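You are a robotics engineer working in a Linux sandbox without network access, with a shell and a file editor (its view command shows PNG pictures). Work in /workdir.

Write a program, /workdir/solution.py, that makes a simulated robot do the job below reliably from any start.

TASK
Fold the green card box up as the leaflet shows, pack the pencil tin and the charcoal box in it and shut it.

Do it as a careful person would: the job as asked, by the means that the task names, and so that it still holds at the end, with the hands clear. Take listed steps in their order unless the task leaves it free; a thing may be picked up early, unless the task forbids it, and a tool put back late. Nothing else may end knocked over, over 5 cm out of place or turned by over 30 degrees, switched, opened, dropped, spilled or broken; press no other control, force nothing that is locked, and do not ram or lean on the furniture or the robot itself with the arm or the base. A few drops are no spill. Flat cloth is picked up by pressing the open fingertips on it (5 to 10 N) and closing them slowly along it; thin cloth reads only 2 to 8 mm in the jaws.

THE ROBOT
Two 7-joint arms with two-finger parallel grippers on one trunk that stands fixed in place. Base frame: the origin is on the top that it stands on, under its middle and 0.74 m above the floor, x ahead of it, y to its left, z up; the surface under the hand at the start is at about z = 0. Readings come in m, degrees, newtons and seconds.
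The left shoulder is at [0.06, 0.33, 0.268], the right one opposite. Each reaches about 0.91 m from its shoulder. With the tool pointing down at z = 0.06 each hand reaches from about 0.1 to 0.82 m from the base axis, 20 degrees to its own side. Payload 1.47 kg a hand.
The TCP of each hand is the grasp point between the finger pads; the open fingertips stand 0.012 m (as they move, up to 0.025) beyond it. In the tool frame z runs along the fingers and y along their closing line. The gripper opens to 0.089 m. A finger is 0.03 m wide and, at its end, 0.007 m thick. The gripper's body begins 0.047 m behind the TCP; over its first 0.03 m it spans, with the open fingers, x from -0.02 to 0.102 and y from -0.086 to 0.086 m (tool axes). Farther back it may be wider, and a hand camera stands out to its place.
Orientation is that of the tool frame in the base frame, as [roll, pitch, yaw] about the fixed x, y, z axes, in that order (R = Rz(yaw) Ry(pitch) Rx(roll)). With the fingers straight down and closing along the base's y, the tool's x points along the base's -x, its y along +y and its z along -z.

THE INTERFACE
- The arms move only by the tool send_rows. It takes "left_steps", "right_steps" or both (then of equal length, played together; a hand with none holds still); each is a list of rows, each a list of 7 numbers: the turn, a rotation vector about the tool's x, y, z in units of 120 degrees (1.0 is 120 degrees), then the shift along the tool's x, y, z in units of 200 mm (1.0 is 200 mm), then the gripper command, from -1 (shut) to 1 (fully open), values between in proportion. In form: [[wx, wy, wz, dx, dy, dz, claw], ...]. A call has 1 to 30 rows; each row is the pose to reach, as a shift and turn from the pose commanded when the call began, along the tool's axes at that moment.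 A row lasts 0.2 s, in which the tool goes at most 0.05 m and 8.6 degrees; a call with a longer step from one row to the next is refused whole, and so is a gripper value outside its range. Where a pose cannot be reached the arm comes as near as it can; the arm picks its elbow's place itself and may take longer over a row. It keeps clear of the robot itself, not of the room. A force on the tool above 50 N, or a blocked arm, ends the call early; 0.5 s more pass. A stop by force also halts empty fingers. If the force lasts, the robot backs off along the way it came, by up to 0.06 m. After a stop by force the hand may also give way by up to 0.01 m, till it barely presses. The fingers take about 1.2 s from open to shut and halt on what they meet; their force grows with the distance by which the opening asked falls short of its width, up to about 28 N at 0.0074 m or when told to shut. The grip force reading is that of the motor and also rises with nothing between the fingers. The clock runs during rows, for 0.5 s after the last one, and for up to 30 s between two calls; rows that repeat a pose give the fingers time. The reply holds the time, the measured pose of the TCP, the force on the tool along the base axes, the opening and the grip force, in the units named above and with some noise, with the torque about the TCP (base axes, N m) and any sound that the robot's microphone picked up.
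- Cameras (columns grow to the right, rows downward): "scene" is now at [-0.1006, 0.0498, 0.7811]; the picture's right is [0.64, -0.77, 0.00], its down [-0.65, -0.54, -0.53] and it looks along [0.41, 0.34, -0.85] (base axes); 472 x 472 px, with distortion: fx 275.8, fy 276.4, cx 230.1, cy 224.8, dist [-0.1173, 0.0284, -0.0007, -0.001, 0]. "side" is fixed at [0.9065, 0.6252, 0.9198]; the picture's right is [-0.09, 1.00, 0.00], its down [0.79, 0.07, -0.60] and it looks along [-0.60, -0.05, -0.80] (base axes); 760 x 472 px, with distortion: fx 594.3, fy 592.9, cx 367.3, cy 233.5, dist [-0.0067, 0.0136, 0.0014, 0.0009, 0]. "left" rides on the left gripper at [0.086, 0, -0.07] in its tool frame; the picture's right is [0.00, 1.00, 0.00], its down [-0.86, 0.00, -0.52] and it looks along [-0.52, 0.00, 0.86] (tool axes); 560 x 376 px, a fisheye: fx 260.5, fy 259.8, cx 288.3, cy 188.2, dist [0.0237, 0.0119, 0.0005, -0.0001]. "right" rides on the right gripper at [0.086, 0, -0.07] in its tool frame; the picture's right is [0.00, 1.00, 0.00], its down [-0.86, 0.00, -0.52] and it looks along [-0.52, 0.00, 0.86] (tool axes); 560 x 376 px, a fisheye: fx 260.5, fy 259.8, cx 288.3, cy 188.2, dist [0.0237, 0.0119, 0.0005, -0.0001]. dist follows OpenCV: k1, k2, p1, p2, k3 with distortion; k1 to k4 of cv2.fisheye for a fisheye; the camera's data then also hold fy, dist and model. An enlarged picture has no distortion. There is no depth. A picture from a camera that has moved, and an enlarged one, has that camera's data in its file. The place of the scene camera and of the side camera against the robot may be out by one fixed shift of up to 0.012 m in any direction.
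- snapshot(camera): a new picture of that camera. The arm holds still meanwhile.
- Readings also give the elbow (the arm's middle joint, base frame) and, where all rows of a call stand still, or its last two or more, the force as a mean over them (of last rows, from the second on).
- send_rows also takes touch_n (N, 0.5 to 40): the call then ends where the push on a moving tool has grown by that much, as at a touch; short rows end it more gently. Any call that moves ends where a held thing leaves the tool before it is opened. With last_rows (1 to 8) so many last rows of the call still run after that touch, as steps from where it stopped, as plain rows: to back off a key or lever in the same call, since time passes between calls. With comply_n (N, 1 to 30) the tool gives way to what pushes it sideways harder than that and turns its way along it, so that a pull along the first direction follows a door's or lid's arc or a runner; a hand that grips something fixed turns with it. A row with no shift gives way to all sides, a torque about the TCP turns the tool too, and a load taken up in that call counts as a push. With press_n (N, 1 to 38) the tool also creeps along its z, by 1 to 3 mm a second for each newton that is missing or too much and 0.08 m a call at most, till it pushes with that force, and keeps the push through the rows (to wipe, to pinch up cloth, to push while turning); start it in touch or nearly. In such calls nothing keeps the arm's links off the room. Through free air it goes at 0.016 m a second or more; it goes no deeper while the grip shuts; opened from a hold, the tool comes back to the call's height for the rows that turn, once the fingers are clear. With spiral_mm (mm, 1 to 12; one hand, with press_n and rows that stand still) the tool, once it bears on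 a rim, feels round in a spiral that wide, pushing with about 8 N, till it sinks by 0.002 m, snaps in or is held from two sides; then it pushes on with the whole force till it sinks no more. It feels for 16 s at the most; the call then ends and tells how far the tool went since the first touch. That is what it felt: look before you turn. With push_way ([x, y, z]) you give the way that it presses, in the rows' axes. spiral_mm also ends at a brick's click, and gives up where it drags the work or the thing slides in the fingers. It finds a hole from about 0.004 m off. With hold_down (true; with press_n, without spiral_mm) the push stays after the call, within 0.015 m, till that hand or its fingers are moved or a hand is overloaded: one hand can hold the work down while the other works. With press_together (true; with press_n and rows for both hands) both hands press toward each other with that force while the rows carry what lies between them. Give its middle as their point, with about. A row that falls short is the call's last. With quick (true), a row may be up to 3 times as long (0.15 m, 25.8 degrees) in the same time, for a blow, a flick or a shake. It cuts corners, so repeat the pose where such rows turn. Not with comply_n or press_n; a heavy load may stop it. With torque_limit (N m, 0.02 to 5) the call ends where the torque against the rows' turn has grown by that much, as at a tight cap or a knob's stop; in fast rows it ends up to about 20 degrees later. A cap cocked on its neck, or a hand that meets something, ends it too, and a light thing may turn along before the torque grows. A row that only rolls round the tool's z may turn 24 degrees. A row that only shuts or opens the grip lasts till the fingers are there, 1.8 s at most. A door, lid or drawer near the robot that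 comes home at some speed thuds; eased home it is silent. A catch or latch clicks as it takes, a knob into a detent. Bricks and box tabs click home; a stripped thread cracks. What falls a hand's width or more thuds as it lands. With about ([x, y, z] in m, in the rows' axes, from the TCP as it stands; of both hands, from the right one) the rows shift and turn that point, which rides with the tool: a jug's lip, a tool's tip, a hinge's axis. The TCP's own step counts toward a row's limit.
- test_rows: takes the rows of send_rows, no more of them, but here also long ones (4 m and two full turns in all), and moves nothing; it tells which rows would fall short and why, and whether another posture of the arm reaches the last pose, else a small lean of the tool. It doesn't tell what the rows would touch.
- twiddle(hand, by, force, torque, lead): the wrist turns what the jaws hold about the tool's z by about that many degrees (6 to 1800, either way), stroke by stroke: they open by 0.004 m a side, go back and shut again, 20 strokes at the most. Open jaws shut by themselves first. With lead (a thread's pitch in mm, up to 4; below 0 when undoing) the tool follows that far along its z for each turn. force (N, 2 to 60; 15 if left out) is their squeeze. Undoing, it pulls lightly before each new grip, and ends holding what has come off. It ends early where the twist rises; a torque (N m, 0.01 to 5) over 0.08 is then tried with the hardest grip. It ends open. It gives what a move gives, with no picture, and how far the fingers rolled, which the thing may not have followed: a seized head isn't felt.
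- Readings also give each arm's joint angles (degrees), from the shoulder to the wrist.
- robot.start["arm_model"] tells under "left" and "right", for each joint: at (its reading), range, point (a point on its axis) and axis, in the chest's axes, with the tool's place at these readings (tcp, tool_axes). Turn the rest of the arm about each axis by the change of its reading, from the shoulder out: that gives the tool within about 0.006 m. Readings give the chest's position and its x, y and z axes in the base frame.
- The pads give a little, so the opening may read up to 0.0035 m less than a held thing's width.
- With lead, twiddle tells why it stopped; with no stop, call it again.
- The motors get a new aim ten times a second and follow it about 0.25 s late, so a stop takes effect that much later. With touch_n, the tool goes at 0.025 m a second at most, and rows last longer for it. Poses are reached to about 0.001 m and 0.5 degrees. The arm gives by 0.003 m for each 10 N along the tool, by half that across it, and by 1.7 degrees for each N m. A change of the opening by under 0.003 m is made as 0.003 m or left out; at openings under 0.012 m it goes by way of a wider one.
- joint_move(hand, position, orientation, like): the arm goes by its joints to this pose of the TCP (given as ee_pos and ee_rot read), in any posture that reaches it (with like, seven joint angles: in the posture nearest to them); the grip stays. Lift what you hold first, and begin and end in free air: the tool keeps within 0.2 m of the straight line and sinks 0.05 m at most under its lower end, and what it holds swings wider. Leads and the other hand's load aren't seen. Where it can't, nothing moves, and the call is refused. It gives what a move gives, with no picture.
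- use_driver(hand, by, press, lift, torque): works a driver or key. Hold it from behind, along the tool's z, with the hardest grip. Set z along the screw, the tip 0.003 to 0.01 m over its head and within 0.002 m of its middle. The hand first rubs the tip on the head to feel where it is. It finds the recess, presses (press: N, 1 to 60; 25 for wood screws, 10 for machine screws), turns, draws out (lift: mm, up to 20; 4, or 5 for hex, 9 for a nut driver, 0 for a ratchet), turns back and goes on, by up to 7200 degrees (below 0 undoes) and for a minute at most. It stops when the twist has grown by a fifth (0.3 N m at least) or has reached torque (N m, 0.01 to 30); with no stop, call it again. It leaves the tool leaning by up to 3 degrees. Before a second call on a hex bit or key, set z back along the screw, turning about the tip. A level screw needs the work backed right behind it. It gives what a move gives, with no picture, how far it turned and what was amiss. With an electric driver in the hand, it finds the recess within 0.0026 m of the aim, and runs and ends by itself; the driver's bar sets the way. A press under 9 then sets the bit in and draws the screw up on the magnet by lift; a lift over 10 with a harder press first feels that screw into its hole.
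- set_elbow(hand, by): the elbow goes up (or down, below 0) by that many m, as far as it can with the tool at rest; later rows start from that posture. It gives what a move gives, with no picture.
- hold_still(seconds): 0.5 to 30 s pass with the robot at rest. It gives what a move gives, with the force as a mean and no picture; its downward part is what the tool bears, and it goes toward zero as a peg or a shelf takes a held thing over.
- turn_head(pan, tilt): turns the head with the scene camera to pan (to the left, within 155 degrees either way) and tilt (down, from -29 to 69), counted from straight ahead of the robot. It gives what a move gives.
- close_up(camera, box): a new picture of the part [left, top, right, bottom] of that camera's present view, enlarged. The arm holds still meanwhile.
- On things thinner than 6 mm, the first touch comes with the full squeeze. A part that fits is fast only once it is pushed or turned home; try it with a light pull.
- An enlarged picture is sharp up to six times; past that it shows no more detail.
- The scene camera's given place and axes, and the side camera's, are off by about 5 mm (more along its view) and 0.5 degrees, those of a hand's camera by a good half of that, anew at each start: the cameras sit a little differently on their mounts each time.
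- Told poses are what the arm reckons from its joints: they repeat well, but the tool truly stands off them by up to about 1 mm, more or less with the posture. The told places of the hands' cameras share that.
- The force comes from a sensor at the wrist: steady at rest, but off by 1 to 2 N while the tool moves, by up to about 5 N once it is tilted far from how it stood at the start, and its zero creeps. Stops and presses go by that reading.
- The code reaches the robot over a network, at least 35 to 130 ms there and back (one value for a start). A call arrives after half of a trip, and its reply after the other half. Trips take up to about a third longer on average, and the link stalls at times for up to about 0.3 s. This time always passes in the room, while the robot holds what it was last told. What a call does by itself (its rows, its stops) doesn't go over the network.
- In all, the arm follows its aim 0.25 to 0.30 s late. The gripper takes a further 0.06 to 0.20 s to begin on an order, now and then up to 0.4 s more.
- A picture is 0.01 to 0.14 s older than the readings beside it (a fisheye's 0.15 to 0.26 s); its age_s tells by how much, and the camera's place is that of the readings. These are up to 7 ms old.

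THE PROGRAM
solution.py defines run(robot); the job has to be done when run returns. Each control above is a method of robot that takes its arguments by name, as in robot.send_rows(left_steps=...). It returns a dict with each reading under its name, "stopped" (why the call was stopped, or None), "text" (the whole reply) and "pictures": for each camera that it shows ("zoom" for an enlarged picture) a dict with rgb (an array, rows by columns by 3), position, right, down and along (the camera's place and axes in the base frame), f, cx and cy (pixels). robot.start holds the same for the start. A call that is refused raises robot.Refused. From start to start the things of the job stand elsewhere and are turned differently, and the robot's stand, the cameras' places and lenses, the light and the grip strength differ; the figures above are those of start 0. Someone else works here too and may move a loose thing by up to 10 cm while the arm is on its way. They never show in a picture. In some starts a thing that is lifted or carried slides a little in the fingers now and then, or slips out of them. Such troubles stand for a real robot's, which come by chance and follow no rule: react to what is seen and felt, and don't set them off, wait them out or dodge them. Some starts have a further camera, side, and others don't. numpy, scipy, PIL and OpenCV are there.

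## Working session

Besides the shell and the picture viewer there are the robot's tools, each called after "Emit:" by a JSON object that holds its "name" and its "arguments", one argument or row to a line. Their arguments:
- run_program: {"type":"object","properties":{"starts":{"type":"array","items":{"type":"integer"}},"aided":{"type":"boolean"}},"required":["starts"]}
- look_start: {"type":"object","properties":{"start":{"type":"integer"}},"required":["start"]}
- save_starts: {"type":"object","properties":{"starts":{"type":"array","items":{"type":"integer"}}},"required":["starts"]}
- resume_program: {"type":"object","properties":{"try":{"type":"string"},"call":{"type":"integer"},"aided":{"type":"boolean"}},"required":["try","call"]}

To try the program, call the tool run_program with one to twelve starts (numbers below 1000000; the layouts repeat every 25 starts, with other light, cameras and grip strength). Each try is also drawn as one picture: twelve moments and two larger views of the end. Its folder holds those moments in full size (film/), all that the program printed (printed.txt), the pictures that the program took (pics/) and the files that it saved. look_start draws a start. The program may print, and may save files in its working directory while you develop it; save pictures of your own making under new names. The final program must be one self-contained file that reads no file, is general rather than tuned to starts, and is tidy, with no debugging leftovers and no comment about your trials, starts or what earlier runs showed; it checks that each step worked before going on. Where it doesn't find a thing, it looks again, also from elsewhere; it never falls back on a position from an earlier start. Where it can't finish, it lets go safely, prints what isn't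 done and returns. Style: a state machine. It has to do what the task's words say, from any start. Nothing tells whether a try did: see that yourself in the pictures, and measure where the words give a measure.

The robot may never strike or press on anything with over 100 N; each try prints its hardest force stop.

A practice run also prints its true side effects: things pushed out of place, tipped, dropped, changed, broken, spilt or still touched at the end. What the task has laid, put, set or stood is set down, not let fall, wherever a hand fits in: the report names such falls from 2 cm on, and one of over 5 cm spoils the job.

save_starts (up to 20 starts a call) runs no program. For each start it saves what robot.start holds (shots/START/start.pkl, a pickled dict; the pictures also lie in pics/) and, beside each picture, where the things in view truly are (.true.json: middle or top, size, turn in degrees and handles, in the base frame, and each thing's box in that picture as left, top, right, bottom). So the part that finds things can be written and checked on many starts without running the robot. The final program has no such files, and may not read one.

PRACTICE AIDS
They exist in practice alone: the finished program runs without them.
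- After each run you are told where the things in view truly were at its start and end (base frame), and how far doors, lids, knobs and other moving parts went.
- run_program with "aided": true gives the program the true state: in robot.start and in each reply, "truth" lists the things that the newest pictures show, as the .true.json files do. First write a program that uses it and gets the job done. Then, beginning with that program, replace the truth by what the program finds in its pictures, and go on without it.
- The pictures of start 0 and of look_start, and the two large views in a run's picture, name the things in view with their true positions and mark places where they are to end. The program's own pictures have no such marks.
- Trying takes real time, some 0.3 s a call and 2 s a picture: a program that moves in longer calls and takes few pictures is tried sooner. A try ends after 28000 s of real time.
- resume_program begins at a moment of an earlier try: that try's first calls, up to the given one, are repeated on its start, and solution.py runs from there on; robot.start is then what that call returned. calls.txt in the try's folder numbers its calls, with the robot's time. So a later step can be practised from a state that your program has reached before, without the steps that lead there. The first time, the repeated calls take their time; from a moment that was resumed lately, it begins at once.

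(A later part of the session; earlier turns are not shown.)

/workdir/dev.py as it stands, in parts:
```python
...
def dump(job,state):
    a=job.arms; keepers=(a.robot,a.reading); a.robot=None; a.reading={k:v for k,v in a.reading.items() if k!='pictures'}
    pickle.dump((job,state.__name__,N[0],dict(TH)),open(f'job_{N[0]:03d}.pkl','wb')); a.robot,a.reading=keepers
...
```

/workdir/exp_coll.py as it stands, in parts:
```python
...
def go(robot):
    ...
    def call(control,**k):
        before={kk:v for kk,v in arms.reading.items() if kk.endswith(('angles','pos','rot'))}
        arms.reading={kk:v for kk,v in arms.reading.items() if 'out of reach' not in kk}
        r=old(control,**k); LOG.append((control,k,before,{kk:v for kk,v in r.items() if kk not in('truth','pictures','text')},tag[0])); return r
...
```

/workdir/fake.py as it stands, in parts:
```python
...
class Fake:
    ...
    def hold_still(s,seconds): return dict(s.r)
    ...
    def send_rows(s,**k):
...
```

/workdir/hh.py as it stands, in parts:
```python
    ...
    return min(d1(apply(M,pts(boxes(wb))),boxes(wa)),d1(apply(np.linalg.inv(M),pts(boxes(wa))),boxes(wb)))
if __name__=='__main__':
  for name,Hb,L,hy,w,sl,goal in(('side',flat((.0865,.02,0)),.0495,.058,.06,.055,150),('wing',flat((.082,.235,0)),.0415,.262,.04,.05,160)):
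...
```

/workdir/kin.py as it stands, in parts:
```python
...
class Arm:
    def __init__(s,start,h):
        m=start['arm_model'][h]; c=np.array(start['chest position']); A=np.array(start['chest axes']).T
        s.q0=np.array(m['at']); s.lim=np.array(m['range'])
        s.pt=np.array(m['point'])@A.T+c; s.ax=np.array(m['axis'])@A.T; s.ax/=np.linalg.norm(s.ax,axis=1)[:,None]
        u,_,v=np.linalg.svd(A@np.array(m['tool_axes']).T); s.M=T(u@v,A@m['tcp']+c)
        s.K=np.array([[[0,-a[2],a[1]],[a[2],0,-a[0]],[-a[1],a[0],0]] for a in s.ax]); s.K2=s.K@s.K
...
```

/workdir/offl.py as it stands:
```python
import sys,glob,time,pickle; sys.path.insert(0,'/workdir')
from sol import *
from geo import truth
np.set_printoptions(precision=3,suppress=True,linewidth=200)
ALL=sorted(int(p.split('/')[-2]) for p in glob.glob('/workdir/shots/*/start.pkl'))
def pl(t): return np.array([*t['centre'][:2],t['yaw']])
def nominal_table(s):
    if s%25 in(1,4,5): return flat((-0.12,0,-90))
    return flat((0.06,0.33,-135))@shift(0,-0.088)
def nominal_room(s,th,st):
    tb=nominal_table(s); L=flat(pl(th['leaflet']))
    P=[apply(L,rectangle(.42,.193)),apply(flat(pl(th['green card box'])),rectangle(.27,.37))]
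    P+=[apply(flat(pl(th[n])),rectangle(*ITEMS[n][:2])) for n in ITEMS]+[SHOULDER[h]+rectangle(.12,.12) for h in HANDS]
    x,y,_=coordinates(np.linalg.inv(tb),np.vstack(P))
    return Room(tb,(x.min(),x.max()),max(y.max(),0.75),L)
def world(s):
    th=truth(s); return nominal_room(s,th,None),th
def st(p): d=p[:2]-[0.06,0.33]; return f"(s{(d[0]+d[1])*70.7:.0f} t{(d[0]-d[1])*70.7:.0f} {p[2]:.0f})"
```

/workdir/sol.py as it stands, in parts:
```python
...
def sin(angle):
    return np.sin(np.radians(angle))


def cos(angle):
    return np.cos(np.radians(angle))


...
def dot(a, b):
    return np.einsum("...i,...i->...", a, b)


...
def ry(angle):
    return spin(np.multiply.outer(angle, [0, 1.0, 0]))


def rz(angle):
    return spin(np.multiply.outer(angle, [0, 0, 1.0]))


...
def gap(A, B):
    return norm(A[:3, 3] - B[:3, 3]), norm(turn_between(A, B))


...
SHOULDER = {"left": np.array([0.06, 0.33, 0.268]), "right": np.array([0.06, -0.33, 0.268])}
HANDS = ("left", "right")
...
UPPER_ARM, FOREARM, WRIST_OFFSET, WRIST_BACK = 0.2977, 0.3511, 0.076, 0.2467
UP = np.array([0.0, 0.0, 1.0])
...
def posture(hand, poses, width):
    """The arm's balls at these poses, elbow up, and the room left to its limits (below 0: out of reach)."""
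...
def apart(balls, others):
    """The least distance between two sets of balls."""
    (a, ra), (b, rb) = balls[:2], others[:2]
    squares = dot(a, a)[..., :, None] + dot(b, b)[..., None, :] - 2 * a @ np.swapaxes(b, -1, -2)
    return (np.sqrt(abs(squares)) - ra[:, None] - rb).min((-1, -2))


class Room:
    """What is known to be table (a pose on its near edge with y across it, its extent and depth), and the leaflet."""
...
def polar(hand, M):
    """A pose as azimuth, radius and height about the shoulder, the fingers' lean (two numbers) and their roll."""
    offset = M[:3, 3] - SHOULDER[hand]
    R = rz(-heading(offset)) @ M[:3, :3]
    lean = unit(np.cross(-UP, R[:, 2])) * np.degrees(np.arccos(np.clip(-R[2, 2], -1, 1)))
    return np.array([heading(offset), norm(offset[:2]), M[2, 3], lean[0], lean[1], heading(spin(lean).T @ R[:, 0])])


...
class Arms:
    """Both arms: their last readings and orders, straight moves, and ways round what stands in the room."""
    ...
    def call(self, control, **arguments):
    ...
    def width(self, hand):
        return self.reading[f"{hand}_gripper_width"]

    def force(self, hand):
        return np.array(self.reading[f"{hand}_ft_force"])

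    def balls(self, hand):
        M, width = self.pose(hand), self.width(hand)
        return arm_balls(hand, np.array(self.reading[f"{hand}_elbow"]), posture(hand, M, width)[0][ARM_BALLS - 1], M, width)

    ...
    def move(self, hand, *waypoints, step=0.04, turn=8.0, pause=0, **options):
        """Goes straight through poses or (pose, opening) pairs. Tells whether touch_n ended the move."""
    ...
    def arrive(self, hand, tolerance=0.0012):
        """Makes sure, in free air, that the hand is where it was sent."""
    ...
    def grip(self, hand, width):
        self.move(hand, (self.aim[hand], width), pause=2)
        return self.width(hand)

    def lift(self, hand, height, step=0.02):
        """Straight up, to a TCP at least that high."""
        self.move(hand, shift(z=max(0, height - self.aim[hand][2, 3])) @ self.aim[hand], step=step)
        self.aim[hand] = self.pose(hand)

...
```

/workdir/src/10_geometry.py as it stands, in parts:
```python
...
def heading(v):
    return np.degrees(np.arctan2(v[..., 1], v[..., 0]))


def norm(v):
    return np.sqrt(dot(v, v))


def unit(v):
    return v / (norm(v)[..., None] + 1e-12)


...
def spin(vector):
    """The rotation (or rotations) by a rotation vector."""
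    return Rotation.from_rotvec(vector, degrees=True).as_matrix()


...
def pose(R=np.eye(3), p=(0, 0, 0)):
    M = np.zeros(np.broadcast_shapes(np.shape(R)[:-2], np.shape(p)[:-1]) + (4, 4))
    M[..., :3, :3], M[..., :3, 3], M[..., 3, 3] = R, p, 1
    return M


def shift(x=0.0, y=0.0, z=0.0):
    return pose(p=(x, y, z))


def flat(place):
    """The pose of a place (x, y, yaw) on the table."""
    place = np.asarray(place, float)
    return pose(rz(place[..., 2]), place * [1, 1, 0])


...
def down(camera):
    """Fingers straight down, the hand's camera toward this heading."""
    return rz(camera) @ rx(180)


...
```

Emit:
{"name": "run_program", "arguments": {
  "starts": [10,0],
  "aided": true
}}

```text
start 10: the program ran to its end; ended at 1576 s after 761 calls; force stops 0; side effects: none; picture: runs/063_start10/film.png
truly, at the start (base frame, m): green card box middle [0.368, 0.472, 0.002], turned 168.0 degrees; pencil tin middle [0.614, 0.692, 0.009], turned -17.0 degrees; green card box inside top [0.368, 0.47, 0.003], turned 168.0 degrees; charcoal box middle [0.121, 0.204, 0.009], turned -1.0 degrees; green card box lid flap middle [0.303, 0.175, 0.002], turned to 0.0 degrees (shut 90.0, open 0.0); green card box left lid wing middle [0.422, 0.244, 0.002], turned to 0.0 degrees (shut 90.0, open 0.0); green card box front wall middle [0.391, 0.575, 0.002], turned to -0.0 degrees (shut 90.0, open 0.0); green card box wall top middle [0.397, 0.603, 0.002], turned to -0.0 degrees (shut 90.0, open 0.0); green card box right front ear middle [0.282, 0.6, 0.002], turned to -0.0 degrees (shut 90.0, open 0.0); green card box right side middle [0.259, 0.495, 0.002], turned to 0.0 degrees (shut 90.0, open 0.0); green card box inner wall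 middle [0.402, 0.629, 0.002], turned to 0.0 degrees (shut 90.0, open 0.0); green card box left front ear middle [0.499, 0.553, 0.002], turned to -0.0 degrees (shut 90.0, open 0.0); green card box left side middle [0.477, 0.448, 0.002], turned to 0.0 degrees (shut 90.0, open 0.0); green card box lid middle [0.324, 0.269, 0.002], turned to 0.0 degrees (shut 90.0, open 0.0); green card box back wall middle [0.345, 0.368, 0.002], turned to -0.0 degrees (shut 90.0, open 0.0); green card box leaflet middle [0.694, 0.276, 0.133], turned -121.0 degrees
truly, at the end (base frame, m): green card box middle [0.368, 0.472, 0.002], turned 168.0 degrees; pencil tin middle [0.614, 0.692, 0.009], turned -17.0 degrees; green card box inside top [0.368, 0.47, 0.003], turned 168.0 degrees; charcoal box middle [0.121, 0.204, 0.009], turned -1.0 degrees; green card box left lid wing middle [0.422, 0.244, 0.002], turned to 0.0 degrees (shut 90.0, open 0.0); green card box left side middle [0.477, 0.448, 0.002], turned to 0.0 degrees (shut 90.0, open 0.0); green card box left back ear middle [0.454, 0.345, 0.002], turned to 0.0 degrees (shut 90.0, open 0.0); green card box left front ear middle [0.499, 0.553, 0.002], turned to -0.0 degrees (shut 90.0, open 0.0); green card box leaflet middle [0.694, 0.276, 0.133], turned -121.0 degrees; green card box lid middle [0.324, 0.269, 0.002], turned to 0.0 degrees (shut 90.0, open 0.0); green card box back wall middle [0.345, 0.368, 0.002], turned to -0.0 degrees (shut 90.0, open 0.0); green card box lid flap middle [0.303, 0.175, 0.002], turned to 0.0 degrees (shut 90.0, open 0.0); green card box front wall middle [0.391, 0.575, 0.002], turned to -0.0 degrees (shut 90.0, open 0.0); green card box wall top middle [0.397, 0.603, 0.002], turned to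 -0.0 degrees (shut 90.0, open 0.0); green card box inner wall middle [0.402, 0.629, 0.002], turned to 0.0 degrees (shut 90.0, open 0.0); green card box right lid wing middle [0.224, 0.287, 0.002], turned to 0.0 degrees (shut 90.0, open 0.0)
truly, parts that move: green card box lid flap turns from 90 (shut) to 0 (open) degrees: 0 at the start, 0 to 0 on the way, 0 at the end; green card box left lid wing turns from 90 (shut) to 0 (open) degrees: 0 at the start, 0 to 0 on the way, 0 at the end; green card box front wall turns from 90 (shut) to 0 (open) degrees: -0 at the start, -0 to -0 on the way, -0 at the end; green card box wall top turns from 90 (shut) to 0 (open) degrees: -0 at the start, -0 to -0 on the way, -0 at the end; green card box right front ear turns from 90 (shut) to 0 (open) degrees: -0 at the start, -0 to -0 on the way, -0 at the end; green card box right side turns from 90 (shut) to 0 (open) degrees: 0 at the start, 0 to 0 on the way, 0 at the end; green card box inner wall turns from 90 (shut) to 0 (open) degrees: 0 at the start, 0 to 0 on the way, 0 at the end; green card box left front ear turns from 90 (shut) to 0 (open) degrees: -0 at the start, -0 to -0 on the way, -0 at the end
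samples 77

start 0: the program ran to its end; ended at 1565 s after 745 calls; force stops 0; side effects: none; picture: runs/063_start0/film.png
truly, at the start (base frame, m): green card box middle [0.382, 0.464, 0.002], turned 139.0 degrees; pencil tin middle [0.565, 0.709, 0.009], turned -103.0 degrees; green card box inside top [0.381, 0.463, 0.003], turned 139.0 degrees; charcoal box middle [0.085, 0.18, 0.009], turned 90.0 degrees; green card box leaflet middle [0.55, 0.288, 0.133], turned -133.0 degrees; green card box right side middle [0.299, 0.537, 0.002], turned to 0.0 degrees (shut 90.0, open 0.0); green card box front wall middle [0.453, 0.544, 0.002], turned to -0.0 degrees (shut 90.0, open 0.0); green card box back wall middle [0.312, 0.384, 0.002], turned to -0.0 degrees (shut 90.0, open 0.0); green card box right front ear middle [0.37, 0.618, 0.002], turned to -0.0 degrees (shut 90.0, open 0.0); green card box wall top middle [0.471, 0.565, 0.002], turned to -0.0 degrees (shut 90.0, open 0.0); green card box right back ear middle [0.229, 0.458, 0.002], turned to 0.0 degrees (shut 90.0, open 0.0); green card box left side middle [0.466, 0.391, 0.002], turned to 0.0 degrees (shut 90.0, open 0.0); green card box inner wall middle [0.489, 0.585, 0.002], turned to 0.0 degrees (shut 90.0, open 0.0); green card box left front ear middle [0.537, 0.471, 0.002], turned to -0.0 degrees (shut 90.0, open 0.0); green card box left back ear middle [0.396, 0.311, 0.002], turned to 0.0 degrees (shut 90.0, open 0.0); green card box left lid wing middle [0.319, 0.239, 0.002], turned to 0.0 degrees (shut 90.0, open 0.0)
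truly, at the end (base frame, m): green card box middle [0.382, 0.464, 0.002], turned 139.0 degrees; pencil tin middle [0.565, 0.709, 0.009], turned -103.0 degrees; green card box inside top [0.381, 0.463, 0.003], turned 139.0 degrees; charcoal box middle [0.085, 0.18, 0.009], turned 90.0 degrees; green card box wall top middle [0.471, 0.565, 0.002], turned to -0.0 degrees (shut 90.0, open 0.0); green card box front wall middle [0.453, 0.544, 0.002], turned to -0.0 degrees (shut 90.0, open 0.0); green card box inner wall middle [0.489, 0.585, 0.002], turned to 0.0 degrees (shut 90.0, open 0.0); green card box left front ear middle [0.537, 0.471, 0.002], turned to -0.0 degrees (shut 90.0, open 0.0); green card box right front ear middle [0.37, 0.618, 0.002], turned to -0.0 degrees (shut 90.0, open 0.0); green card box left side middle [0.466, 0.391, 0.002], turned to 0.0 degrees (shut 90.0, open 0.0); green card box left back ear middle [0.396, 0.311, 0.002], turned to 0.0 degrees (shut 90.0, open 0.0); green card box leaflet middle [0.55, 0.288, 0.133], turned -133.0 degrees; green card box back wall middle [0.312, 0.384, 0.002], turned to -0.0 degrees (shut 90.0, open 0.0); green card box right side middle [0.299, 0.537, 0.002], turned to 0.0 degrees (shut 90.0, open 0.0); green card box left lid wing middle [0.319, 0.239, 0.002], turned to 0.0 degrees (shut 90.0, open 0.0); green card box lid middle [0.246, 0.308, 0.002], turned to 0.0 degrees (shut 90.0, open 0.0)
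truly, parts that move: green card box right side turns from 90 (shut) to 0 (open) degrees: 0 at the start, 0 to 0 on the way, 0 at the end; green card box front wall turns from 90 (shut) to 0 (open) degrees: -0 at the start, -0 to -0 on the way, -0 at the end; green card box back wall turns from 90 (shut) to 0 (open) degrees: -0 at the start, -0 to -0 on the way, -0 at the end; green card box right front ear turns from 90 (shut) to 0 (open) degrees: -0 at the start, -0 to -0 on the way, -0 at the end; green card box wall top turns from 90 (shut) to 0 (open) degrees: -0 at the start, -0 to -0 on the way, -0 at the end; green card box right back ear turns from 90 (shut) to 0 (open) degrees: 0 at the start, 0 to 0 on the way, 0 at the end; green card box left side turns from 90 (shut) to 0 (open) degrees: 0 at the start, 0 to 0 on the way, 0 at the end; green card box inner wall turns from 90 (shut) to 0 (open) degrees: 0 at the start, 0 to 0 on the way, 0 at the end
samples 77
```

```bash
cd /workdir && cat > an_coll.py <<'E'
from offl import *
import collections,re
def load():
    out=[]
    for s in (10,0):
        m,L=pickle.load(open(f'runs/063_start{s}/coll.pkl','rb')); out+=[(m,)+e for e in L]
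    return out
D=load()
def fk(m,h,q):
    m=m[h]; R=np.eye(3); p=np.zeros(3); P=[];A=[];Rs=[]
    pts=np.array(m['point'])+[0,0,.268]; ax=unit(np.array(m['axis']))
    for i in range(7):
        P.append(R@pts[i]+p); A.append(R@ax[i]); R=R@spin(ax[i]*(q[i]-m['at'][i])); p=P[-1]-R@pts[i]
    return np.array(P),np.array(A),pose(R,p)@pose(np.array(m['tool_axes']).T,np.array(m['tcp'])+[0,0,.268])
if __name__=='__main__':
    print(collections.Counter(e[2][:50] for e in D if e[1]=='fail'))
    c=collections.Counter()
    for m,ctl,k,bef,r,tag in D:
        if ctl=='fail': continue
        why=[re.sub(r'[\d.]+','#',v) for kk,v in r.items() if 'out of reach' in kk]
        c[(ctl,tag,str(set(re.findall(r'row #: ([^;]*)',' '.join(why)))),(r['stopped'] or '')[-75:-45])]+=1
    for k,v in sorted(c.items()): print(v,k)
    for m,ctl,k,bef,r,tag in D:
        if tag=='probe' and ctl!='fail' and any('out of reach' in kk for kk in r): print([v for kk,v in r.items() if 'out of reach' in kk]); break
E
python3 an_coll.py
```

```text
Counter({"the left hand doesn't get to where it was sent": 34, "the right hand doesn't get to where it was sent": 27, 'the left arm finds no clear way': 18, 'the left arm was stopped: stopped in row 10 (left ': 1, 'the left arm was stopped: stopped in row 14 (left ': 1, 'the left arm was stopped: stopped in row 17 (left ': 1})
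154 ('send_rows', 'back', 'set()', '')
59 ('send_rows', 'elbow', 'set()', '')
1 ('send_rows', 'elbow', 'set()', 'locked (arm near the other arm')
5 ('send_rows', 'elbow', "{'joint # at its end (# is at the shoulder)'}", '')
20 ('send_rows', 'elbow', "{'joint #, # at its end (# is at the shoulder)'}", '')
7 ('send_rows', 'elbow', "{'the arm would meet the other arm'}", '')
126 ('send_rows', 'probe', 'set()', '')
2 ('send_rows', 'probe', 'set()', 'locked (arm near the other arm')
1 ('send_rows', 'probe', "{'joint # at its end (# is at the shoulder)'}", '')
1 ('send_rows', 'probe', "{'joint #, # at its end (# is at the shoulder)'}", '')
3 ('send_rows', 'probe', "{'the arm is stretched'}", '')
23 ('send_rows', 'probe', "{'the arm would meet the other arm'}", '')
1 ('send_rows', 'probe', "{'the arm would meet the other arm'}", 'locked (arm near the other arm')
66 ('send_rows', 'rest', 'set()', '')
1 ('send_rows', 'rest', 'set()', 'ed (upper arm on the other arm')
5 ('send_rows', 'rest', "{'the arm would meet the other arm'}", '')
562 ('send_rows', 'travel', 'set()', '')
13 ('send_rows', 'travel', "{'joint # at its end (# is at the shoulder)'}", '')
48 ('send_rows', 'travel', "{'joint #, # at its end (# is at the shoulder)'}", '')
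1 ('send_rows', 'travel', "{'joint #, #, # at its end (# is at the shoulder)'}", '')
46 ('send_rows', 'travel', "{'the arm would meet the other arm'}", '')
361 ('set_elbow', 'elbow', 'set()', '')
['row 10 (row 10: the arm would meet the other arm; short by 0.007 m and 0.0 degrees)']
```

```bash
cd /workdir && cat > /tmp/a.py <<'E'
import sys; sys.path.insert(0,'/workdir')
from an_coll import *
def P(r,h): return pose(Rotation.from_euler('xyz',r[h+'_ee_rot'],degrees=True).as_matrix(),r[h+'_ee_pos'])
print('--- elbow calls'); n=0
for m,ctl,k,bef,r,tag in D:
    if ctl=='set_elbow':
        h=k['hand']; n+=1
        if n%16==0: print(h[0],np.round(bef[h+'_joint angles']).astype(int),np.round(r[h+'_joint angles']).astype(int),'off',(1000*(posture(h,P(r,h),0)[0][2]-r[h+'_elbow'])).round(),np.round(polar(h,P(r,h))[3:]))
print('--- limits'); seen=None
for m,ctl,k,bef,r,tag in D:
    if ctl=='send_rows':
        for kk,v in r.items():
            if 'out of reach' in kk and 'at its end' in v:
                h=kk.split()[0]; q=np.round(r[h+'_joint angles']).astype(int)
                if seen is None or abs(q-seen).max()>25: print(tag,h[0],q,re.findall(r'joint [\d, ]+',v)[0],np.round(polar(h,P(r,h)),2))
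                seen=q
E
python3 /tmp/a.py | cut -c1-150 | head -60
```

```text
--- elbow calls
r [  42   62   81   69  118  -92 -141] [  56   45   39   64  153  -78 -159] off [ -80. -122.  103.] [-0. -1. -4.]
r [  21   74  101  106  108  -95 -175] [  21   74  101  106  108  -95 -175] off [-234. -125.  204.] [-0. -1. 53.]
r [ 69  29  14  96 135 -18 -42] [ 69  29  14  96 135 -18 -42] off [-12. -32.  23.] [ -2. -42. -93.]
r [  52   52   31   82  107  -21 -122] [  52   52   31   82  107  -21 -122] off [-42.  -3.  35.] [  2. -41.   3.]
l [ 15 -33 -29 148 -18  63 -42] [  6 -31 -21 148 -12  62 -47] off [ 14. -57.   5.] [  0.   0. -58.]
r [ 40  58  20  69 -18  33  -5] [ 46  56  10  70  -5  32 -12] off [-16.  13.   2.] [  5. -23.  11.]
l [-139   52  118  156  -56   35  103] [-174   31  157  160    6   20   58] off [ 20. -67.   6.] [-11. -29.  68.]
l [-98  84 120 166 -59  91 -60] [-142   49  160  172  -18   57  -95] off [-29. -68.   9.] [   0.    0. -109.]
l [-59  56 152 174 -27  61  45] [-71  52 166 175 -14  57  35] off [-52.   9.   5.] [ 0. -0. 25.]
l [-14  11 -19 147 -76 -29 -51] [-14  11 -19 147 -76 -29 -51] off [-34. -21.  13.] [ -14.  -34. -112.]
r [ 95  29 -29 112  29  14  78] [ 84  27 -18 113  12  12  90] off [ 33. -14.   3.] [ -4. -30. -97.]
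l [-49 -28  16 126   7  80 144] [-49 -28  16 126   7  80 144] off [-23.  38.   3.] [  0.  -0. 151.]
l [ -5 -43 -23 155 -16  67 -18] [-10 -42 -18 156 -13  66 -21] off [ 31. -62.   7.] [ -0.   0. -33.]
l [ 113  -20 -127  105  163  -64 -161] [ 124  -16 -143  105  169  -63 -168] off [-118.  -94.   28.] [-0.  0.  2.]
l [  92  -41  -96  123  132  -62 -112] [ 106  -22 -122  119  156  -51 -135] off [ -94. -126.   36.] [-0.  0. 21.]
l [ 156    6 -175  127  174  -41 -175] [ 156    6 -175  127  174  -41 -175] off [-126.  -44.  -22.] [  3. -19.  -3.]
l [ 129  -73  -67  144  118  -89 -175] [ 129  -73  -68  144  118  -89 -175] off [-337. -139.  159.] [  0.   0. -71.]
l [  66  -15 -114  130  160  -45  -36] [  94   -8 -147  130  173  -44  -51] off [ -68. -132.    9.] [  0.   0. 122.]
l [102 -60 -85 144 109 -68 -97] [102 -57 -85 143 111 -65 -98] off [-141. -233.  131.] [-0. -4. 11.]
r [ 49  42  15  98 -14  -2 -91] [ 49  42  15  98 -14  -2 -91] off [-37.  19.   4.] [  6. -44.  98.]
l [ 68 -19 -94 132 155 -49 -33] [ 71 -15 -99 131 160 -48 -38] off [ -85. -146.    5.] [ -0.  -0. 119.]
l [ 140  -37 -138   90  153  -64 -173] [ 140  -37 -138   90  153  -64 -173] off [-111.  -90.   79.] [ -0.   0. -15.]
--- limits
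travel r [  41   81  104   71   91  -94 -175] joint 6, 7  [ 74.63   0.56   0.17   4.88 -11.63  33.12]
travel r [  21   75  100  106  107  -95 -175] joint 6, 7  [71.13  0.42  0.16 -0.1  -0.3  52.87]
travel r [  58   77   92   34   90  -82 -176] joint 7  [ 73.17   0.65   0.16   1.74 -19.86  15.29]
travel r [  44   81   75   27  105  -51 -176] joint 7  [ 57.8    0.75   0.09   7.38 -39.72  10.05]
probe r [ 57  71  62  31 123 -93 -67] joint 6  [ 68.19   0.56   0.16  -0.03  -0.2  -97.39]
travel l [  58   66 -109  158  -91  -84  175] joint 7  [ 10.86   0.32   0.14  -9.07 -24.61  89.32]
travel l [  80   81 -120  144 -119  -95  175] joint 6, 7  [-9.26  0.26  0.18  4.7  -2.07 72.93]
travel l [ 132  -29 -175  115  -77   10  176] joint 3, 7  [ 39.79   0.61   0.06  10.03 -32.59 106.39]
travel l [ 149  -10 -172  115 -171  -36  177] joint 3, 7  [ 19.07   0.44   0.16  -4.94 -19.75   7.34]
travel l [ 122   -5 -168  123 -176  -43  141] joint 3, 5  [ 42.93   0.36   0.15  -3.32  -9.53 -32.82]
travel l [ 102  -81  -83  105  100  -95 -175] joint 6, 7  [ 29.36   0.44   0.11   0.08   0.06 -52.66]
travel l [ 115  -86  -71  132   97  -95 -175] joint 6, 7  [  2.72   0.37   0.14  -3.56  -9.68 -65.76]
travel l [ 151    5 -172  129  175  -37 -177] joint 3, 5, 7  [ 23.61   0.36   0.18   2.75 -19.01  -3.35]
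travel l [ 140  -51  -78   97  130  -95 -176] joint 6, 7  [-15.97   0.39   0.29  -0.06  -0.21 -43.03]
travel l [  86  -79  -76  126  107  -95 -176] joint 6, 7  [ 34.76   0.35   0.14  -0.05  -0.13 -64.36]
travel l [ 103  -82  -72  143  108  -94 -175] joint 6, 7  [ 10.93   0.29   0.13   0.15  -0.16 -73.83]
travel l [ 101  -82  -83  102  100  -95 -175] joint 6, 7  [ 31.94   0.45   0.11  -0.37  -0.17 -51.04]
```

```bash
cd /workdir && cat > /tmp/a.py <<'E'
import sys; sys.path.insert(0,'/workdir')
from an_coll import *
def segs(m,h,q):
    P,A,M=fk(m,h,q); S=SHOULDER[h]; z=M[:3,2]; root=M[:3,3]-.2467*z
    return [(S*[1,1,0],S),(S,P[3]),(P[3],P[4]),(P[4],root),(root,M[:3,3]-.15*z),(M[:3,3]-.15*z,M[:3,3]-.05*z)]
def sd(a,b):
    t=np.linspace(0,1,30); d=norm(np.linspace(*a,30)[:,None]-np.linspace(*b,30)[None]); return d.min()
nm=['col','upp','fore','wri','fla','hand']
seen=None
for m,ctl,k,bef,r,tag in D:
    if ctl!='send_rows': continue
    hit=[kk for kk,v in r.items() if 'out of reach' in kk and 'other arm' in v]; blk='blocked' in (r['stopped'] or '')
    if hit or blk:
        q=np.r_[r['left_joint angles'],r['right_joint angles']]
        if seen is not None and abs(q-seen).max()<8 and not blk: continue
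        seen=q; L=segs(m,'left',q[:7]); R=segs(m,'right',q[7:])
        d=np.array([[sd(a,b) for b in R] for a in L]); o=np.dstack(np.unravel_index(np.argsort(d.ravel())[:3],d.shape))[0]
        print(tag[:3],hit[0][0] if hit else '-','BLK' if blk else '',' '.join(f'{nm[i]}-{nm[j]} {d[i,j]*1000:.0f}' for i,j in o))
E
python3 /tmp/a.py | sort | cut -c1-70 | paste - - | column -t -s$'\t'
```

```text
bash: column: command not found
```

```bash
cd /workdir && python3 /tmp/a.py | sort -k3 | cut -c1-58 | paste - - | head -40
```

```text
res r  col-fla 171 upp-fla 171 col-hand 171	tra r  col-fla 172 upp-fla 172 col-hand 172
tra r  col-hand 174 upp-hand 174 fore-wri 175	tra r  col-hand 184 upp-hand 213 hand-hand 217
res r  col-hand 185 upp-hand 213 col-fla 226	res r  col-hand 199 upp-hand 199 upp-fla 200
tra r  col-hand 200 upp-hand 200 upp-fla 201	tra r  col-hand 216 upp-hand 222 wri-hand 236
pro l  fla-fore 107 hand-fore 107 hand-wri 110	pro l  fla-wri 100 fla-fore 100 hand-wri 101
pro l  fore-fla 175 fore-hand 177 fore-wri 178	pro r  fore-fla 95 fore-wri 98 wri-fla 99
tra r  fore-hand 171 wri-hand 172 fore-fla 172	pro l  fore-hand 180 wri-hand 180 fore-fla 185
pro r  fore-wri 102 fore-fla 102 fore-fore 143	tra r  fore-wri 113 fore-fore 113 upp-wri 173
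pro r  fore-wri 125 fore-fla 125 wri-wri 125	pro r  fore-wri 126 wri-fla 126 wri-wri 126
tra l  fore-wri 128 fore-fore 128 upp-wri 130	pro r  fore-wri 134 fore-fla 134 wri-fla 161
tra r  fore-wri 163 fore-fla 163 upp-fla 203	res r  fore-wri 197 fore-fla 197 col-hand 212
pro r  fore-wri 88 fore-fla 88 wri-wri 99	pro r  fore-wri 89 fore-fla 89 wri-fla 97
tra l  hand-fore 141 fla-fore 151 hand-wri 156	pro r  hand-hand 131 fla-hand 134 wri-hand 166
pro r  hand-hand 132 fla-hand 140 col-hand 156	pro r  hand-hand 138 fla-hand 144 wri-hand 164
pro l  hand-wri 112 hand-fore 112 hand-fla 131	pro l  hand-wri 113 hand-fore 113 fla-fore 130
pro l  hand-wri 114 hand-fore 114 fla-wri 123	tra r  upp-fla 128 fore-wri 128 upp-wri 128
pro r  upp-fla 144 upp-wri 148 upp-hand 158	pro r  upp-fla 159 upp-wri 159 col-hand 166
pro r  upp-fla 162 upp-wri 164 col-fla 175	tra r  upp-fla 184 upp-wri 184 fore-wri 188
tra r  upp-fla 188 upp-wri 188 fore-wri 192	tra r  upp-wri 127 upp-fore 127 fore-wri 128
tra r  upp-wri 133 upp-fore 133 fore-wri 172	tra r  upp-wri 149 upp-fore 149 col-hand 165
res l  upp-wri 170 upp-fore 170 col-wri 187	pro r  upp-wri 177 upp-fore 177 col-wri 180
tra r  upp-wri 183 upp-fore 183 col-wri 187	tra l  wri-fla 124 fore-fla 124 fore-hand 129
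pro l  wri-hand 110 fore-hand 111 fla-hand 125	pro l  wri-hand 111 fore-hand 111 fore-fla 154
tra l  wri-hand 114 fore-hand 114 fore-fla 117	elb l  wri-hand 118 fore-hand 118 fore-fla 141
tra l  wri-hand 119 fore-hand 119 fore-fla 126	tra l  wri-hand 159 fore-hand 159 fore-fla 161
tra r  wri-hand 96 fore-hand 96 fla-hand 129	elb l  wri-hand 99 fore-hand 100 fla-hand 116
pro - BLK fla-hand 144 hand-hand 149 wri-hand 157	elb - BLK upp-wri 146 upp-fore 146 fore-wri 149
res - BLK upp-wri 147 upp-fore 147 fore-wri 150	pro - BLK wri-hand 138 fore-hand 138 fore-fla 157
pro l BLK wri-hand 186 fla-hand 187 fore-hand 189	
```

```bash
cd /workdir && cat > solution.py <<'E'
import sys; sys.path.insert(0,'/workdir')
from offl import *
def run(robot):
    a=Arms(robot); h='right'
    def rep(t,r=None):
        r=r or a.reading
        print(t,round(r['time'],1),np.array(r[h+'_ee_pos'])*1000,r[h+'_ee_rot'],r[h+'_joint angles'],r[h+'_ft_force'],(r['stopped'] or '')[20:70],[v[:90] for k,v in r.items() if 'reach' in k])
    rep('start'); M=a.pose(h); a.aim[h]=M
    rep('wait',robot.hold_still(seconds=2))
    for d in ((0,0,.02),(.01,0,.02),(0,.01,.02),(0,0,.0)):
        a.move(h,shift(*d)@M,pause=2); rep(str(d))
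    a.move(h,shift(z=-.006)@M,step=.002,touch_n=3); rep('touch')
    pw=(M[:3,:3].T@unit(-UP-.35*unit(M[:3,2]*[1,1,0]))).tolist()
    for F in (8,16,26):
        rep(f'press{F}',robot.send_rows(right_steps=[[0,0,0,0,0,0,-1]]*8,press_n=F,push_way=pw,hold_down=True))
    a.reading=robot.hold_still(seconds=1); a.aim[h]=a.pose(h); a.lift(h,.1)
    a.reading=robot.joint_move(hand='left',position=[.2,.65,.25],orientation=[180,0,60],like=[66,-10,0,120,0,70,6]); h='left'; rep('jm')
    for pos,o,like in (([.4,.6,.2],[180,0,60],[40,0,0,120,0,60,-20]),([.4,.6,.2],[180,0,170],[40,0,0,120,0,60,-130]),([.4,.6,.2],[180,0,170],[10,0,30,120,0,60,-130]),([.4,.6,.18],[180,0,170],[40,0,0,120,0,60,-130]),([.4,.6,.18],[180,0,-90],[40,0,0,120,0,60,130])):
        t=time.time(); a.reading=robot.joint_move(hand='left',position=pos,orientation=o,like=like); rep(f'jm {time.time()-t:.1f}')
    print(a.reading['text'][:300])
E
```

```text
(no output)
```

Emit:
{"name": "resume_program", "arguments": {
  "try": "062_start0",
  "call": 24
}}

```text
start 0: the program ran to its end; ended at 87 s after 17 calls; force stops 0; side effects: none; picture: runs/064_start0/film.png
truly, at the start (base frame, m): green card box middle [0.382, 0.464, 0.002], turned 139.0 degrees; pencil tin middle [0.565, 0.709, 0.009], turned -103.0 degrees; green card box inside top [0.381, 0.463, 0.003], turned 139.0 degrees; charcoal box middle [0.085, 0.18, 0.009], turned 90.0 degrees; green card box leaflet middle [0.55, 0.288, 0.133], turned -133.0 degrees; green card box right side middle [0.299, 0.537, 0.002], turned to 0.0 degrees (shut 90.0, open 0.0); green card box front wall middle [0.453, 0.544, 0.002], turned to -0.0 degrees (shut 90.0, open 0.0); green card box back wall middle [0.312, 0.384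, 0.002], turned to -0.0 degrees (shut 90.0, open 0.0); green card box right front ear middle [0.37, 0.618, 0.002], turned to -0.0 degrees (shut 90.0, open 0.0); green card box wall top middle [0.471, 0.565, 0.002], turned to -0.0 degrees (shut 90.0, open 0.0); green card box right back ear middle [0.229, 0.458, 0.002], turned to 0.0 degrees (shut 90.0, open 0.0); green card box left side middle [0.466, 0.391, 0.002], turned to 0.0 degrees (shut 90.0, open 0.0); green card box inner wall middle [0.489, 0.585, 0.002], turned to 0.0 degrees (shut 90.0, open 0.0); green card box left front ear middle [0.537, 0.471, 0.002], turned to -0.0 degrees (shut 90.0, open 0.0); green card box left back ear middle [0.396, 0.311, 0.002], turned to 0.0 degrees (shut 90.0, open 0.0); green card box left lid wing middle [0.319, 0.239, 0.002], turned to 0.0 degrees (shut 90.0, open 0.0)
truly, at the end (base frame, m): green card box middle [0.383, 0.518, 0.002], turned 140.0 degrees; pencil tin middle [0.565, 0.709, 0.009], turned -103.0 degrees; green card box inside top [0.382, 0.517, 0.003], turned 140.0 degrees; charcoal box middle [0.085, 0.18, 0.009], turned 90.0 degrees; green card box back wall middle [0.314, 0.437, 0.002], turned to 0.0 degrees (shut 90.0, open 0.0); green card box left back ear middle [0.4, 0.366, 0.002], turned to 0.1 degrees (shut 90.0, open 0.0); green card box right back ear middle [0.23, 0.508, 0.002], turned to 0.1 degrees (shut 90.0, open 0.0); green card box left side middle [0.468, 0.447, 0.002], turned to 0.1 degrees (shut 90.0, open 0.0); green card box right side middle [0.298, 0.59, 0.002], turned to 0.2 degrees (shut 90.0, open 0.0); green card box lid middle [0.249, 0.359, 0.002], turned to -0.0 degrees (shut 90.0, open 0.0); green card box front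 wall middle [0.451, 0.599, 0.002], turned to 0.0 degrees (shut 90.0, open 0.0); green card box wall top middle [0.469, 0.621, 0.002], turned to 0.0 degrees (shut 90.0, open 0.0); green card box right front ear middle [0.367, 0.672, 0.002], turned to -0.0 degrees (shut 90.0, open 0.0); green card box left lid wing middle [0.325, 0.292, 0.002], turned to 0.0 degrees (shut 90.0, open 0.0); green card box right lid wing middle [0.17, 0.422, 0.002], turned to 0.0 degrees (shut 90.0, open 0.0); green card box inner wall middle [0.487, 0.642, 0.002], turned to 0.0 degrees (shut 90.0, open 0.0)
truly, parts that move: green card box right side turns from 90 (shut) to 0 (open) degrees: 0 at the start, 0 to 0.2 on the way, 0.2 at the end; green card box front wall turns from 90 (shut) to 0 (open) degrees: -0 at the start, -0 to -0 on the way, 0 at the end; green card box back wall turns from 90 (shut) to 0 (open) degrees: -0 at the start, -0 to 0.1 on the way, 0 at the end; green card box right front ear turns from 90 (shut) to 0 (open) degrees: -0 at the start, -0 to -0 on the way, -0 at the end; green card box wall top turns from 90 (shut) to 0 (open) degrees: -0 at the start, -0 to -0 on the way, 0 at the end; green card box right back ear turns from 90 (shut) to 0 (open) degrees: 0 at the start, 0 to 0.1 on the way, 0.1 at the end; green card box left side turns from 90 (shut) to 0 (open) degrees: 0 at the start, 0 to 0.1 on the way, 0.1 at the end; green card box inner wall turns from 90 (shut) to 0 (open) degrees: 0 at the start, 0 to 0 on the way, 0 at the end
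start 50.5 [342.9 465.   31.9] [-179.9, -47.0, 69.6] [69.3, 73.9, 1.0, 54.8, -7.9, 4.3, 7.2] [0.1, 0.2, -0.7]  []
wait 53.0 [342.9 465.   31.9] [-179.9, -47.0, 69.6] [69.3, 73.9, 1.0, 54.8, -7.9, 4.3, 7.2] [0.0, 0.0, -0.7]  []
(0, 0, 0.02) 54.2 [342.6 465.5  52.1] [-179.9, -47.1, 69.5] [69.3, 71.0, 1.2, 56.7, -8.0, 5.2, 7.2] [0.0, -0.1, -0.6]  []
(0.01, 0, 0.02) 55.4 [353.1 465.2  51.8] [-179.9, -47.0, 69.6] [67.9, 72.2, 2.5, 54.7, -8.1, 6.2, 5.8] [0.2, -0.1, -0.6]  []
(0, 0.01, 0.02) 56.5 [342.6 475.3  52. ] [-179.9, -47.0, 69.5] [69.6, 74.1, 1.4, 50.8, -7.8, 8.1, 7.0] [0.1, -0.1, -0.4]  []
(0, 0, 0.0) 57.7 [342.9 465.2  31.6] [-179.9, -47.0, 69.6] [69.3, 74.0, 1.0, 54.6, -8.0, 4.4, 7.3] [0.4, -0.1, -0.5]  []
touch 58.9 [343.1 466.1  31.6] [-179.9, -47.0, 69.6] [69.3, 74.3, 1.1, 54.1, -8.0, 4.6, 7.2] [0.3, -0.1, 0.1] ght hand): the force on the tool changed by as muc []
press8 61.1 [342.9 464.8  31.1] [-179.8, -48.1, 69.5] [69.4, 74.0, 0.7, 55.5, -8.0, 2.4, 7.6] [0.8, 2.8, 7.1]  []
press16 63.3 [342.7 464.3  30.7] [-179.9, -49.0, 69.6] [69.6, 74.0, 0.2, 56.3, -8.0, 0.7, 7.9] [1.2, 1.5, 15.5]  []
press26 65.9 [342.4 463.2  30.8] [-179.9, -50.5, 69.6] [69.8, 73.9, -0.4, 57.6, -7.9, -2.0, 8.3] [0.0, -0.8, 1.3] ght hand): the arm was blocked; the commanded pose []
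jm 71.3 [199.6 650.2 249.2] [179.9, 0.0, 59.9] [8.7, -53.4, -55.6, 133.6, -41.6, 85.2, 31.7] [0.2, 0.1, 0.1]  []
jm 0.9 73.0 [400.3 599.7 199.6] [-179.8, 0.0, 59.8] [-3.1, -5.9, -34.4, 127.2, -4.1, 57.8, 24.6] [0.2, 0.2, -0.1]  []
jm 2.5 77.7 [400.4 599.8 199.7] [-179.8, 0.1, 169.9] [72.1, -91.1, -62.0, 119.8, -76.1, 114.5, -175.4] [-0.1, 0.0, 0.2]  []
jm 0.7 78.5 [400.2 600.  200. ] [-179.9, 0.1, 170.0] [72.0, -91.1, -62.0, 119.8, -76.1, 114.5, -175.3] [0.0, 0.0, 0.1]  []
jm 0.5 79.3 [400.6 600.  180.1] [-179.9, 0.1, 170.0] [71.2, -93.3, -63.9, 121.7, -78.5, 113.7, -175.4] [0.0, -0.1, 0.0]  []
jm 3.9 86.7 [399.7 600.7 179.6] [179.9, 0.3, -89.8] [96.9, -42.9, -108.5, 96.0, 137.3, -73.2, 87.5] [0.0, 0.0, -0.2]  []
time: 86.7
left_ee_pos: [0.3997, 0.6007, 0.1796]
left_ee_rot: [179.9, 0.3, -89.8]
left_ft_force: [0.0, 0.0, -0.2]
left_torque: [0.0, 0.0, 0.0]
left_gripper_width: 0.0598
left_grip_force: 0.1
left_joint angles: [96.9, -42.9, -108.5, 96.0, 137.3, -73.2, 87.5]
left_elbow: [0.1348, 0.5341, 0.471]
right_
```

```bash
cd /workdir
cat > kin2.py <<'E'
from offl import *
JOINT_OFFSETS = ((0, 0), (0, 0), (0, 0), (0.0525, 0.293), (-0.0775, 0.3425), (0, 0), (-0.076, 0.2467))
MIRROR = {"right": np.ones(7), "left": np.array([-1, 1, -1, 1, -1, 1, -1])}
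JOINT_LIMITS = np.array([[-175, -116, -175, -3, -175, -95, -175], [175, 118, 175, 181, 175, 178, 175]])
def links(hand, q):
    (x, y, z), p, frames = np.eye(3), SHOULDER[hand], np.zeros(q.shape + (4, 3))
    for k, (across, along) in enumerate(JOINT_OFFSETS):
        c, s, p = cos(q[..., k, None] + 180 * (k == 6)), sin(q[..., k, None] + 180 * (k == 6)), p + across * x + along * z
        x, y, z = (c * x - s * z, y, c * z + s * x) if k % 2 else (c * x + s * y, c * y - s * x, z)
        for row, vector in enumerate((x, y, z, p)):
            frames[..., k, row, :] = vector
    return frames
def tool_pose(frames):
    return pose(np.swapaxes(frames[..., 6, :3, :], -1, -2), frames[..., 6, 3, :])
def upright_joints(hand, poses):
    x, z = poses[..., :3, 0], poses[..., :3, 2]
    root = poses[..., :3, 3] - WRIST_BACK * z - SHOULDER[hand]
    outward = unit(root * [1, 1, 0])
    lean = np.degrees(np.arctan2(dot(z, outward), -z[..., 2]))
    far, high = dot(root, outward) - WRIST_OFFSET * cos(lean), root[..., 2] - WRIST_OFFSET * sin(lean)
    span = np.clip(np.hypot(far, high), 0.06, 0.648)
    at_shoulder = np.degrees(np.arccos((span ** 2 + UPPER_ARM ** 2 - FOREARM ** 2) / (2 * span * UPPER_ARM)))
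    bend = np.degrees(np.arccos((span ** 2 - UPPER_ARM ** 2 - FOREARM ** 2) / (2 * FOREARM * UPPER_ARM))) + 22.91
    pitch = np.degrees(np.arctan2(far, high)) - at_shoulder - 10.16
    offset = unit(np.cross(z, np.cross(UP, outward)))
    roll = np.degrees(np.arctan2(dot(np.cross(offset, x), z), dot(offset, x)))
    return np.stack([heading(outward), pitch, 0 * pitch, bend, 0 * pitch, 180 - lean - pitch - bend, roll], -1)
def solve(hand, poses, seed, n=8):
    q, goals = np.array(seed, float).reshape(-1, 7), np.swapaxes(poses, -1, -2).reshape(-1, 4, 4)[..., :3]
    miss, rows = np.zeros(len(q)), np.arange(len(q))
    for _ in range(n):
        frames = links(hand, q[rows])
        tool, axes = frames[:, 6], frames[:, range(7), [2, 1, 2, 1, 2, 1, 2]]
        error = np.hstack([goals[rows, 3] - tool[:, 3], 0.125 * np.cross(tool[:, :3], goals[rows, :3]).sum(1)])
        miss[rows] = norm(error)
        J = np.concatenate([np.cross(axes, tool[:, None, 3] - frames[:, :, 3]), 0.25 * axes], -1)
        off = miss[rows] > 0.0005
        rows, J, error = rows[off], J[off], error[off]
        if not len(rows): break
        step = np.degrees(J @ np.linalg.solve(np.swapaxes(J, 1, 2) @ J + 2e-4 * np.eye(6), error[..., None]))[..., 0]
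        q[rows] += step * np.minimum(1, 25 / norm(step))[:, None]
    return q.reshape(np.shape(seed)), miss.reshape(np.shape(seed)[:-1])
if __name__=='__main__':
    from an_coll import D
    def P(r,h): return pose(Rotation.from_euler('xyz',r[h+'_ee_rot'],degrees=True).as_matrix(),r[h+'_ee_pos'])
    E=[];Em=[]
    for m,ctl,k,bef,r,tag in D:
        if ctl!='send_rows': continue
        for h in HANDS:
            q=np.array(r[h+'_joint angles'])*MIRROR[h]; F=links(h,q); E.append((*gap(tool_pose(F),P(r,h)),norm(F[3,3]-r[h+'_elbow'])))
            if h+'_steps' in k and not r['stopped'] and not any('out of reach' in kk for kk in r) and len(Em)<400:
                q0=np.array(bef[h+'_joint angles'])*MIRROR[h]; M=tool_pose(links(h,q0)); qq=q0
                for row in np.array(k[h+'_steps']): qq,_=solve(h,M@pose(spin(row[:3]*120),row[3:6]*.2),qq)
                Em.append((abs(qq-q).max(),abs(q-q0).max(),len(k[h+'_steps']),norm(links(h,qq)[3,3]-F[3,3])))
    print(np.percentile(E,[50,90,100],0)); print(np.percentile(Em,[25,50,75,90,100],0))
    rnd=np.random.default_rng(0); n=20000
    p=np.c_[rnd.uniform(.2,.5,n),rnd.uniform(.1,.5,n),rnd.uniform(0,.1,n)]; az=heading(p-SHOULDER['right'])
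    Ps=pose(rz(az+rnd.uniform(-40,40,n))@ry(-47)@down(0),p); t=time.time(); q,miss=solve('right',Ps,upright_joints('right',Ps)); print(time.time()-t,(miss<.001).mean(),(posture('right',Ps,0)[2]>0).mean(),np.percentile(q[miss<.001],[1,50,99],0))
    Ps=pose(down(az+20),p); q=upright_joints('right',Ps); print(np.percentile(solve('right',Ps,q,1)[1],[10,50]))
E
python3 kin2.py
```

```text
[[0.    0.082 0.001]
 [0.001 0.131 0.001]
 [0.002 0.229 0.001]]
[[  0.436  15.675   4.      0.001]
 [  0.982  31.8     7.      0.002]
 [  2.586  55.875  16.      0.004]
 [ 10.705  89.02   20.      0.026]
 [114.016 153.3    23.      0.149]]
0.32920265197753906 0.9332 0.9154 [[ -7.495  22.242 -55.197  36.702 -46.465 -46.337 -63.209]
 [ 65.986  52.943  -0.594 107.436   0.048 -10.172   0.155]
 [131.494  82.639  55.059 151.469  46.536  28.494  63.243]]
[0. 0.]
```

```bash
cd /workdir && cat > exp_coll.py <<'E'
import sys,time,pickle,re; sys.path.insert(0,'/workdir')
from kin2 import *
def run(robot):
    arms=Arms(robot); LOG=[]; JM=[]; t0=time.time(); seed=int(abs(robot.start['left_ee_pos'][0])*1e4); rnd=np.random.default_rng(seed)
    th={t['name'].replace('green card box ',''):t for t in robot.start['truth']}
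    L=flat(pl(th['leaflet'])); room=Room(nominal_table(0),(-2,2),.8,L)
    Q=lambda h:np.array(arms.reading[h+'_joint angles'])*MIRROR[h]
    def sample(hand,n):
        if rnd.random()<.75: p=np.array([.3,.38,0])+rnd.uniform(-1,1,(n,3))*[.22,.28,0]
        else: p=np.array([.15,-.05,0])+rnd.uniform(-1,1,(n,3))*[.25,.35,0]
        p[:,2]=rnd.uniform(.05,.22,n)
        az=heading(p-SHOULDER[hand]); far=norm((p-SHOULDER[hand])[:,:2])>.55; lean=(rnd.random(n)<np.where(far,.7,.25))*rnd.uniform(20,50,n)
        R=rz(az+rnd.normal(0,18,n))@ry(-lean)@down(np.where(lean>0,rnd.choice([0,0,0,90,-90],n),rnd.uniform(-150,150,n)))
        P=pose(R,p); return P[room.fit(hand,P,0)[2]>.015]
    while time.time()-t0<1000:
        h=HANDS[int(rnd.random()<.5)]; P=sample(h,300)
        if not len(P): continue
        d=apart(posture(h,P,0),arms.balls(OTHER[h])); ok=(d>.015)&((d<.07)|(rnd.random(len(d))<.03))
        if not ok.any(): continue
        M=P[ok][0]; q,miss=solve(h,M,upright_joints(h,M))
        if miss>.001 or (q<JOINT_LIMITS[0]+8).any() or (q>JOINT_LIMITS[1]-4).any(): continue
        q0=Q(h); t=arms.reading['time']
        try:
            if rnd.random()<.2: arms.aim[h]=arms.pose(h); arms.grip(h,rnd.choice([0,0,.04,.06])); t=arms.reading['time']
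            r=arms.call('joint_move',hand=h,position=M[:3,3].tolist(),orientation=Rotation.from_matrix(M[:3,:3]).as_euler('xyz',degrees=True).tolist(),like=(q*MIRROR[h]).tolist())
            JM.append((h,q0,q,Q(h),r['time']-t,r['stopped'],Q(OTHER[h])))
        except Failed as f: JM.append((h,q0,q,None,0,str(f),Q(OTHER[h]))); continue
        if r['stopped']: continue
        for m in HANDS:
            A,B=arms.balls(m),arms.balls(OTHER[m]); M=arms.pose(m)
            dd=norm(A[0][:,None]-B[0][None])-A[1][:,None]-B[1][None]; dd[:2]=9
            for k in range(7):
                if k<5:
                    i,j=np.unravel_index(np.argmin(dd+rnd.normal(0,.02,dd.shape)),dd.shape)
                    if dd[i,j]>.1: continue
                    way=unit(unit(B[0][j]-A[0][i])+rnd.normal(0,.35,3))
                else:
                    tgt=[SHOULDER[m]*[1,1,0],SHOULDER[OTHER[m]]*[1,1,0],np.zeros(3)]; dist=[norm((x-M[:3,3])[:2]) for x in tgt]
                    if min(dist)>.3: continue
                    way=unit(unit((tgt[np.argmin(dist)]-M[:3,3])*[1,1,0])+rnd.normal(0,.25,3))
                if M[2,3]+way[2]*.15<.02: way[2]=abs(way[2])
                s=np.arange(1,31)*.005; rows=np.c_[np.zeros((30,3)),np.outer(s,M[:3,:3].T@way)/.2,np.full(30,arms.width(m)/.0445-1).clip(-1,1)]
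                r=robot.test_rows(**{m+'_steps':rows.tolist()})
                LOG.append((m,Q('left'),Q('right'),arms.width('left'),arms.width('right'),way,r['text'][:400]))
        pickle.dump((LOG,JM),open('coll.pkl','wb'))
    print(len(LOG),len(JM))
E
cp exp_coll.py solution.py
```

```text
(no output)
```

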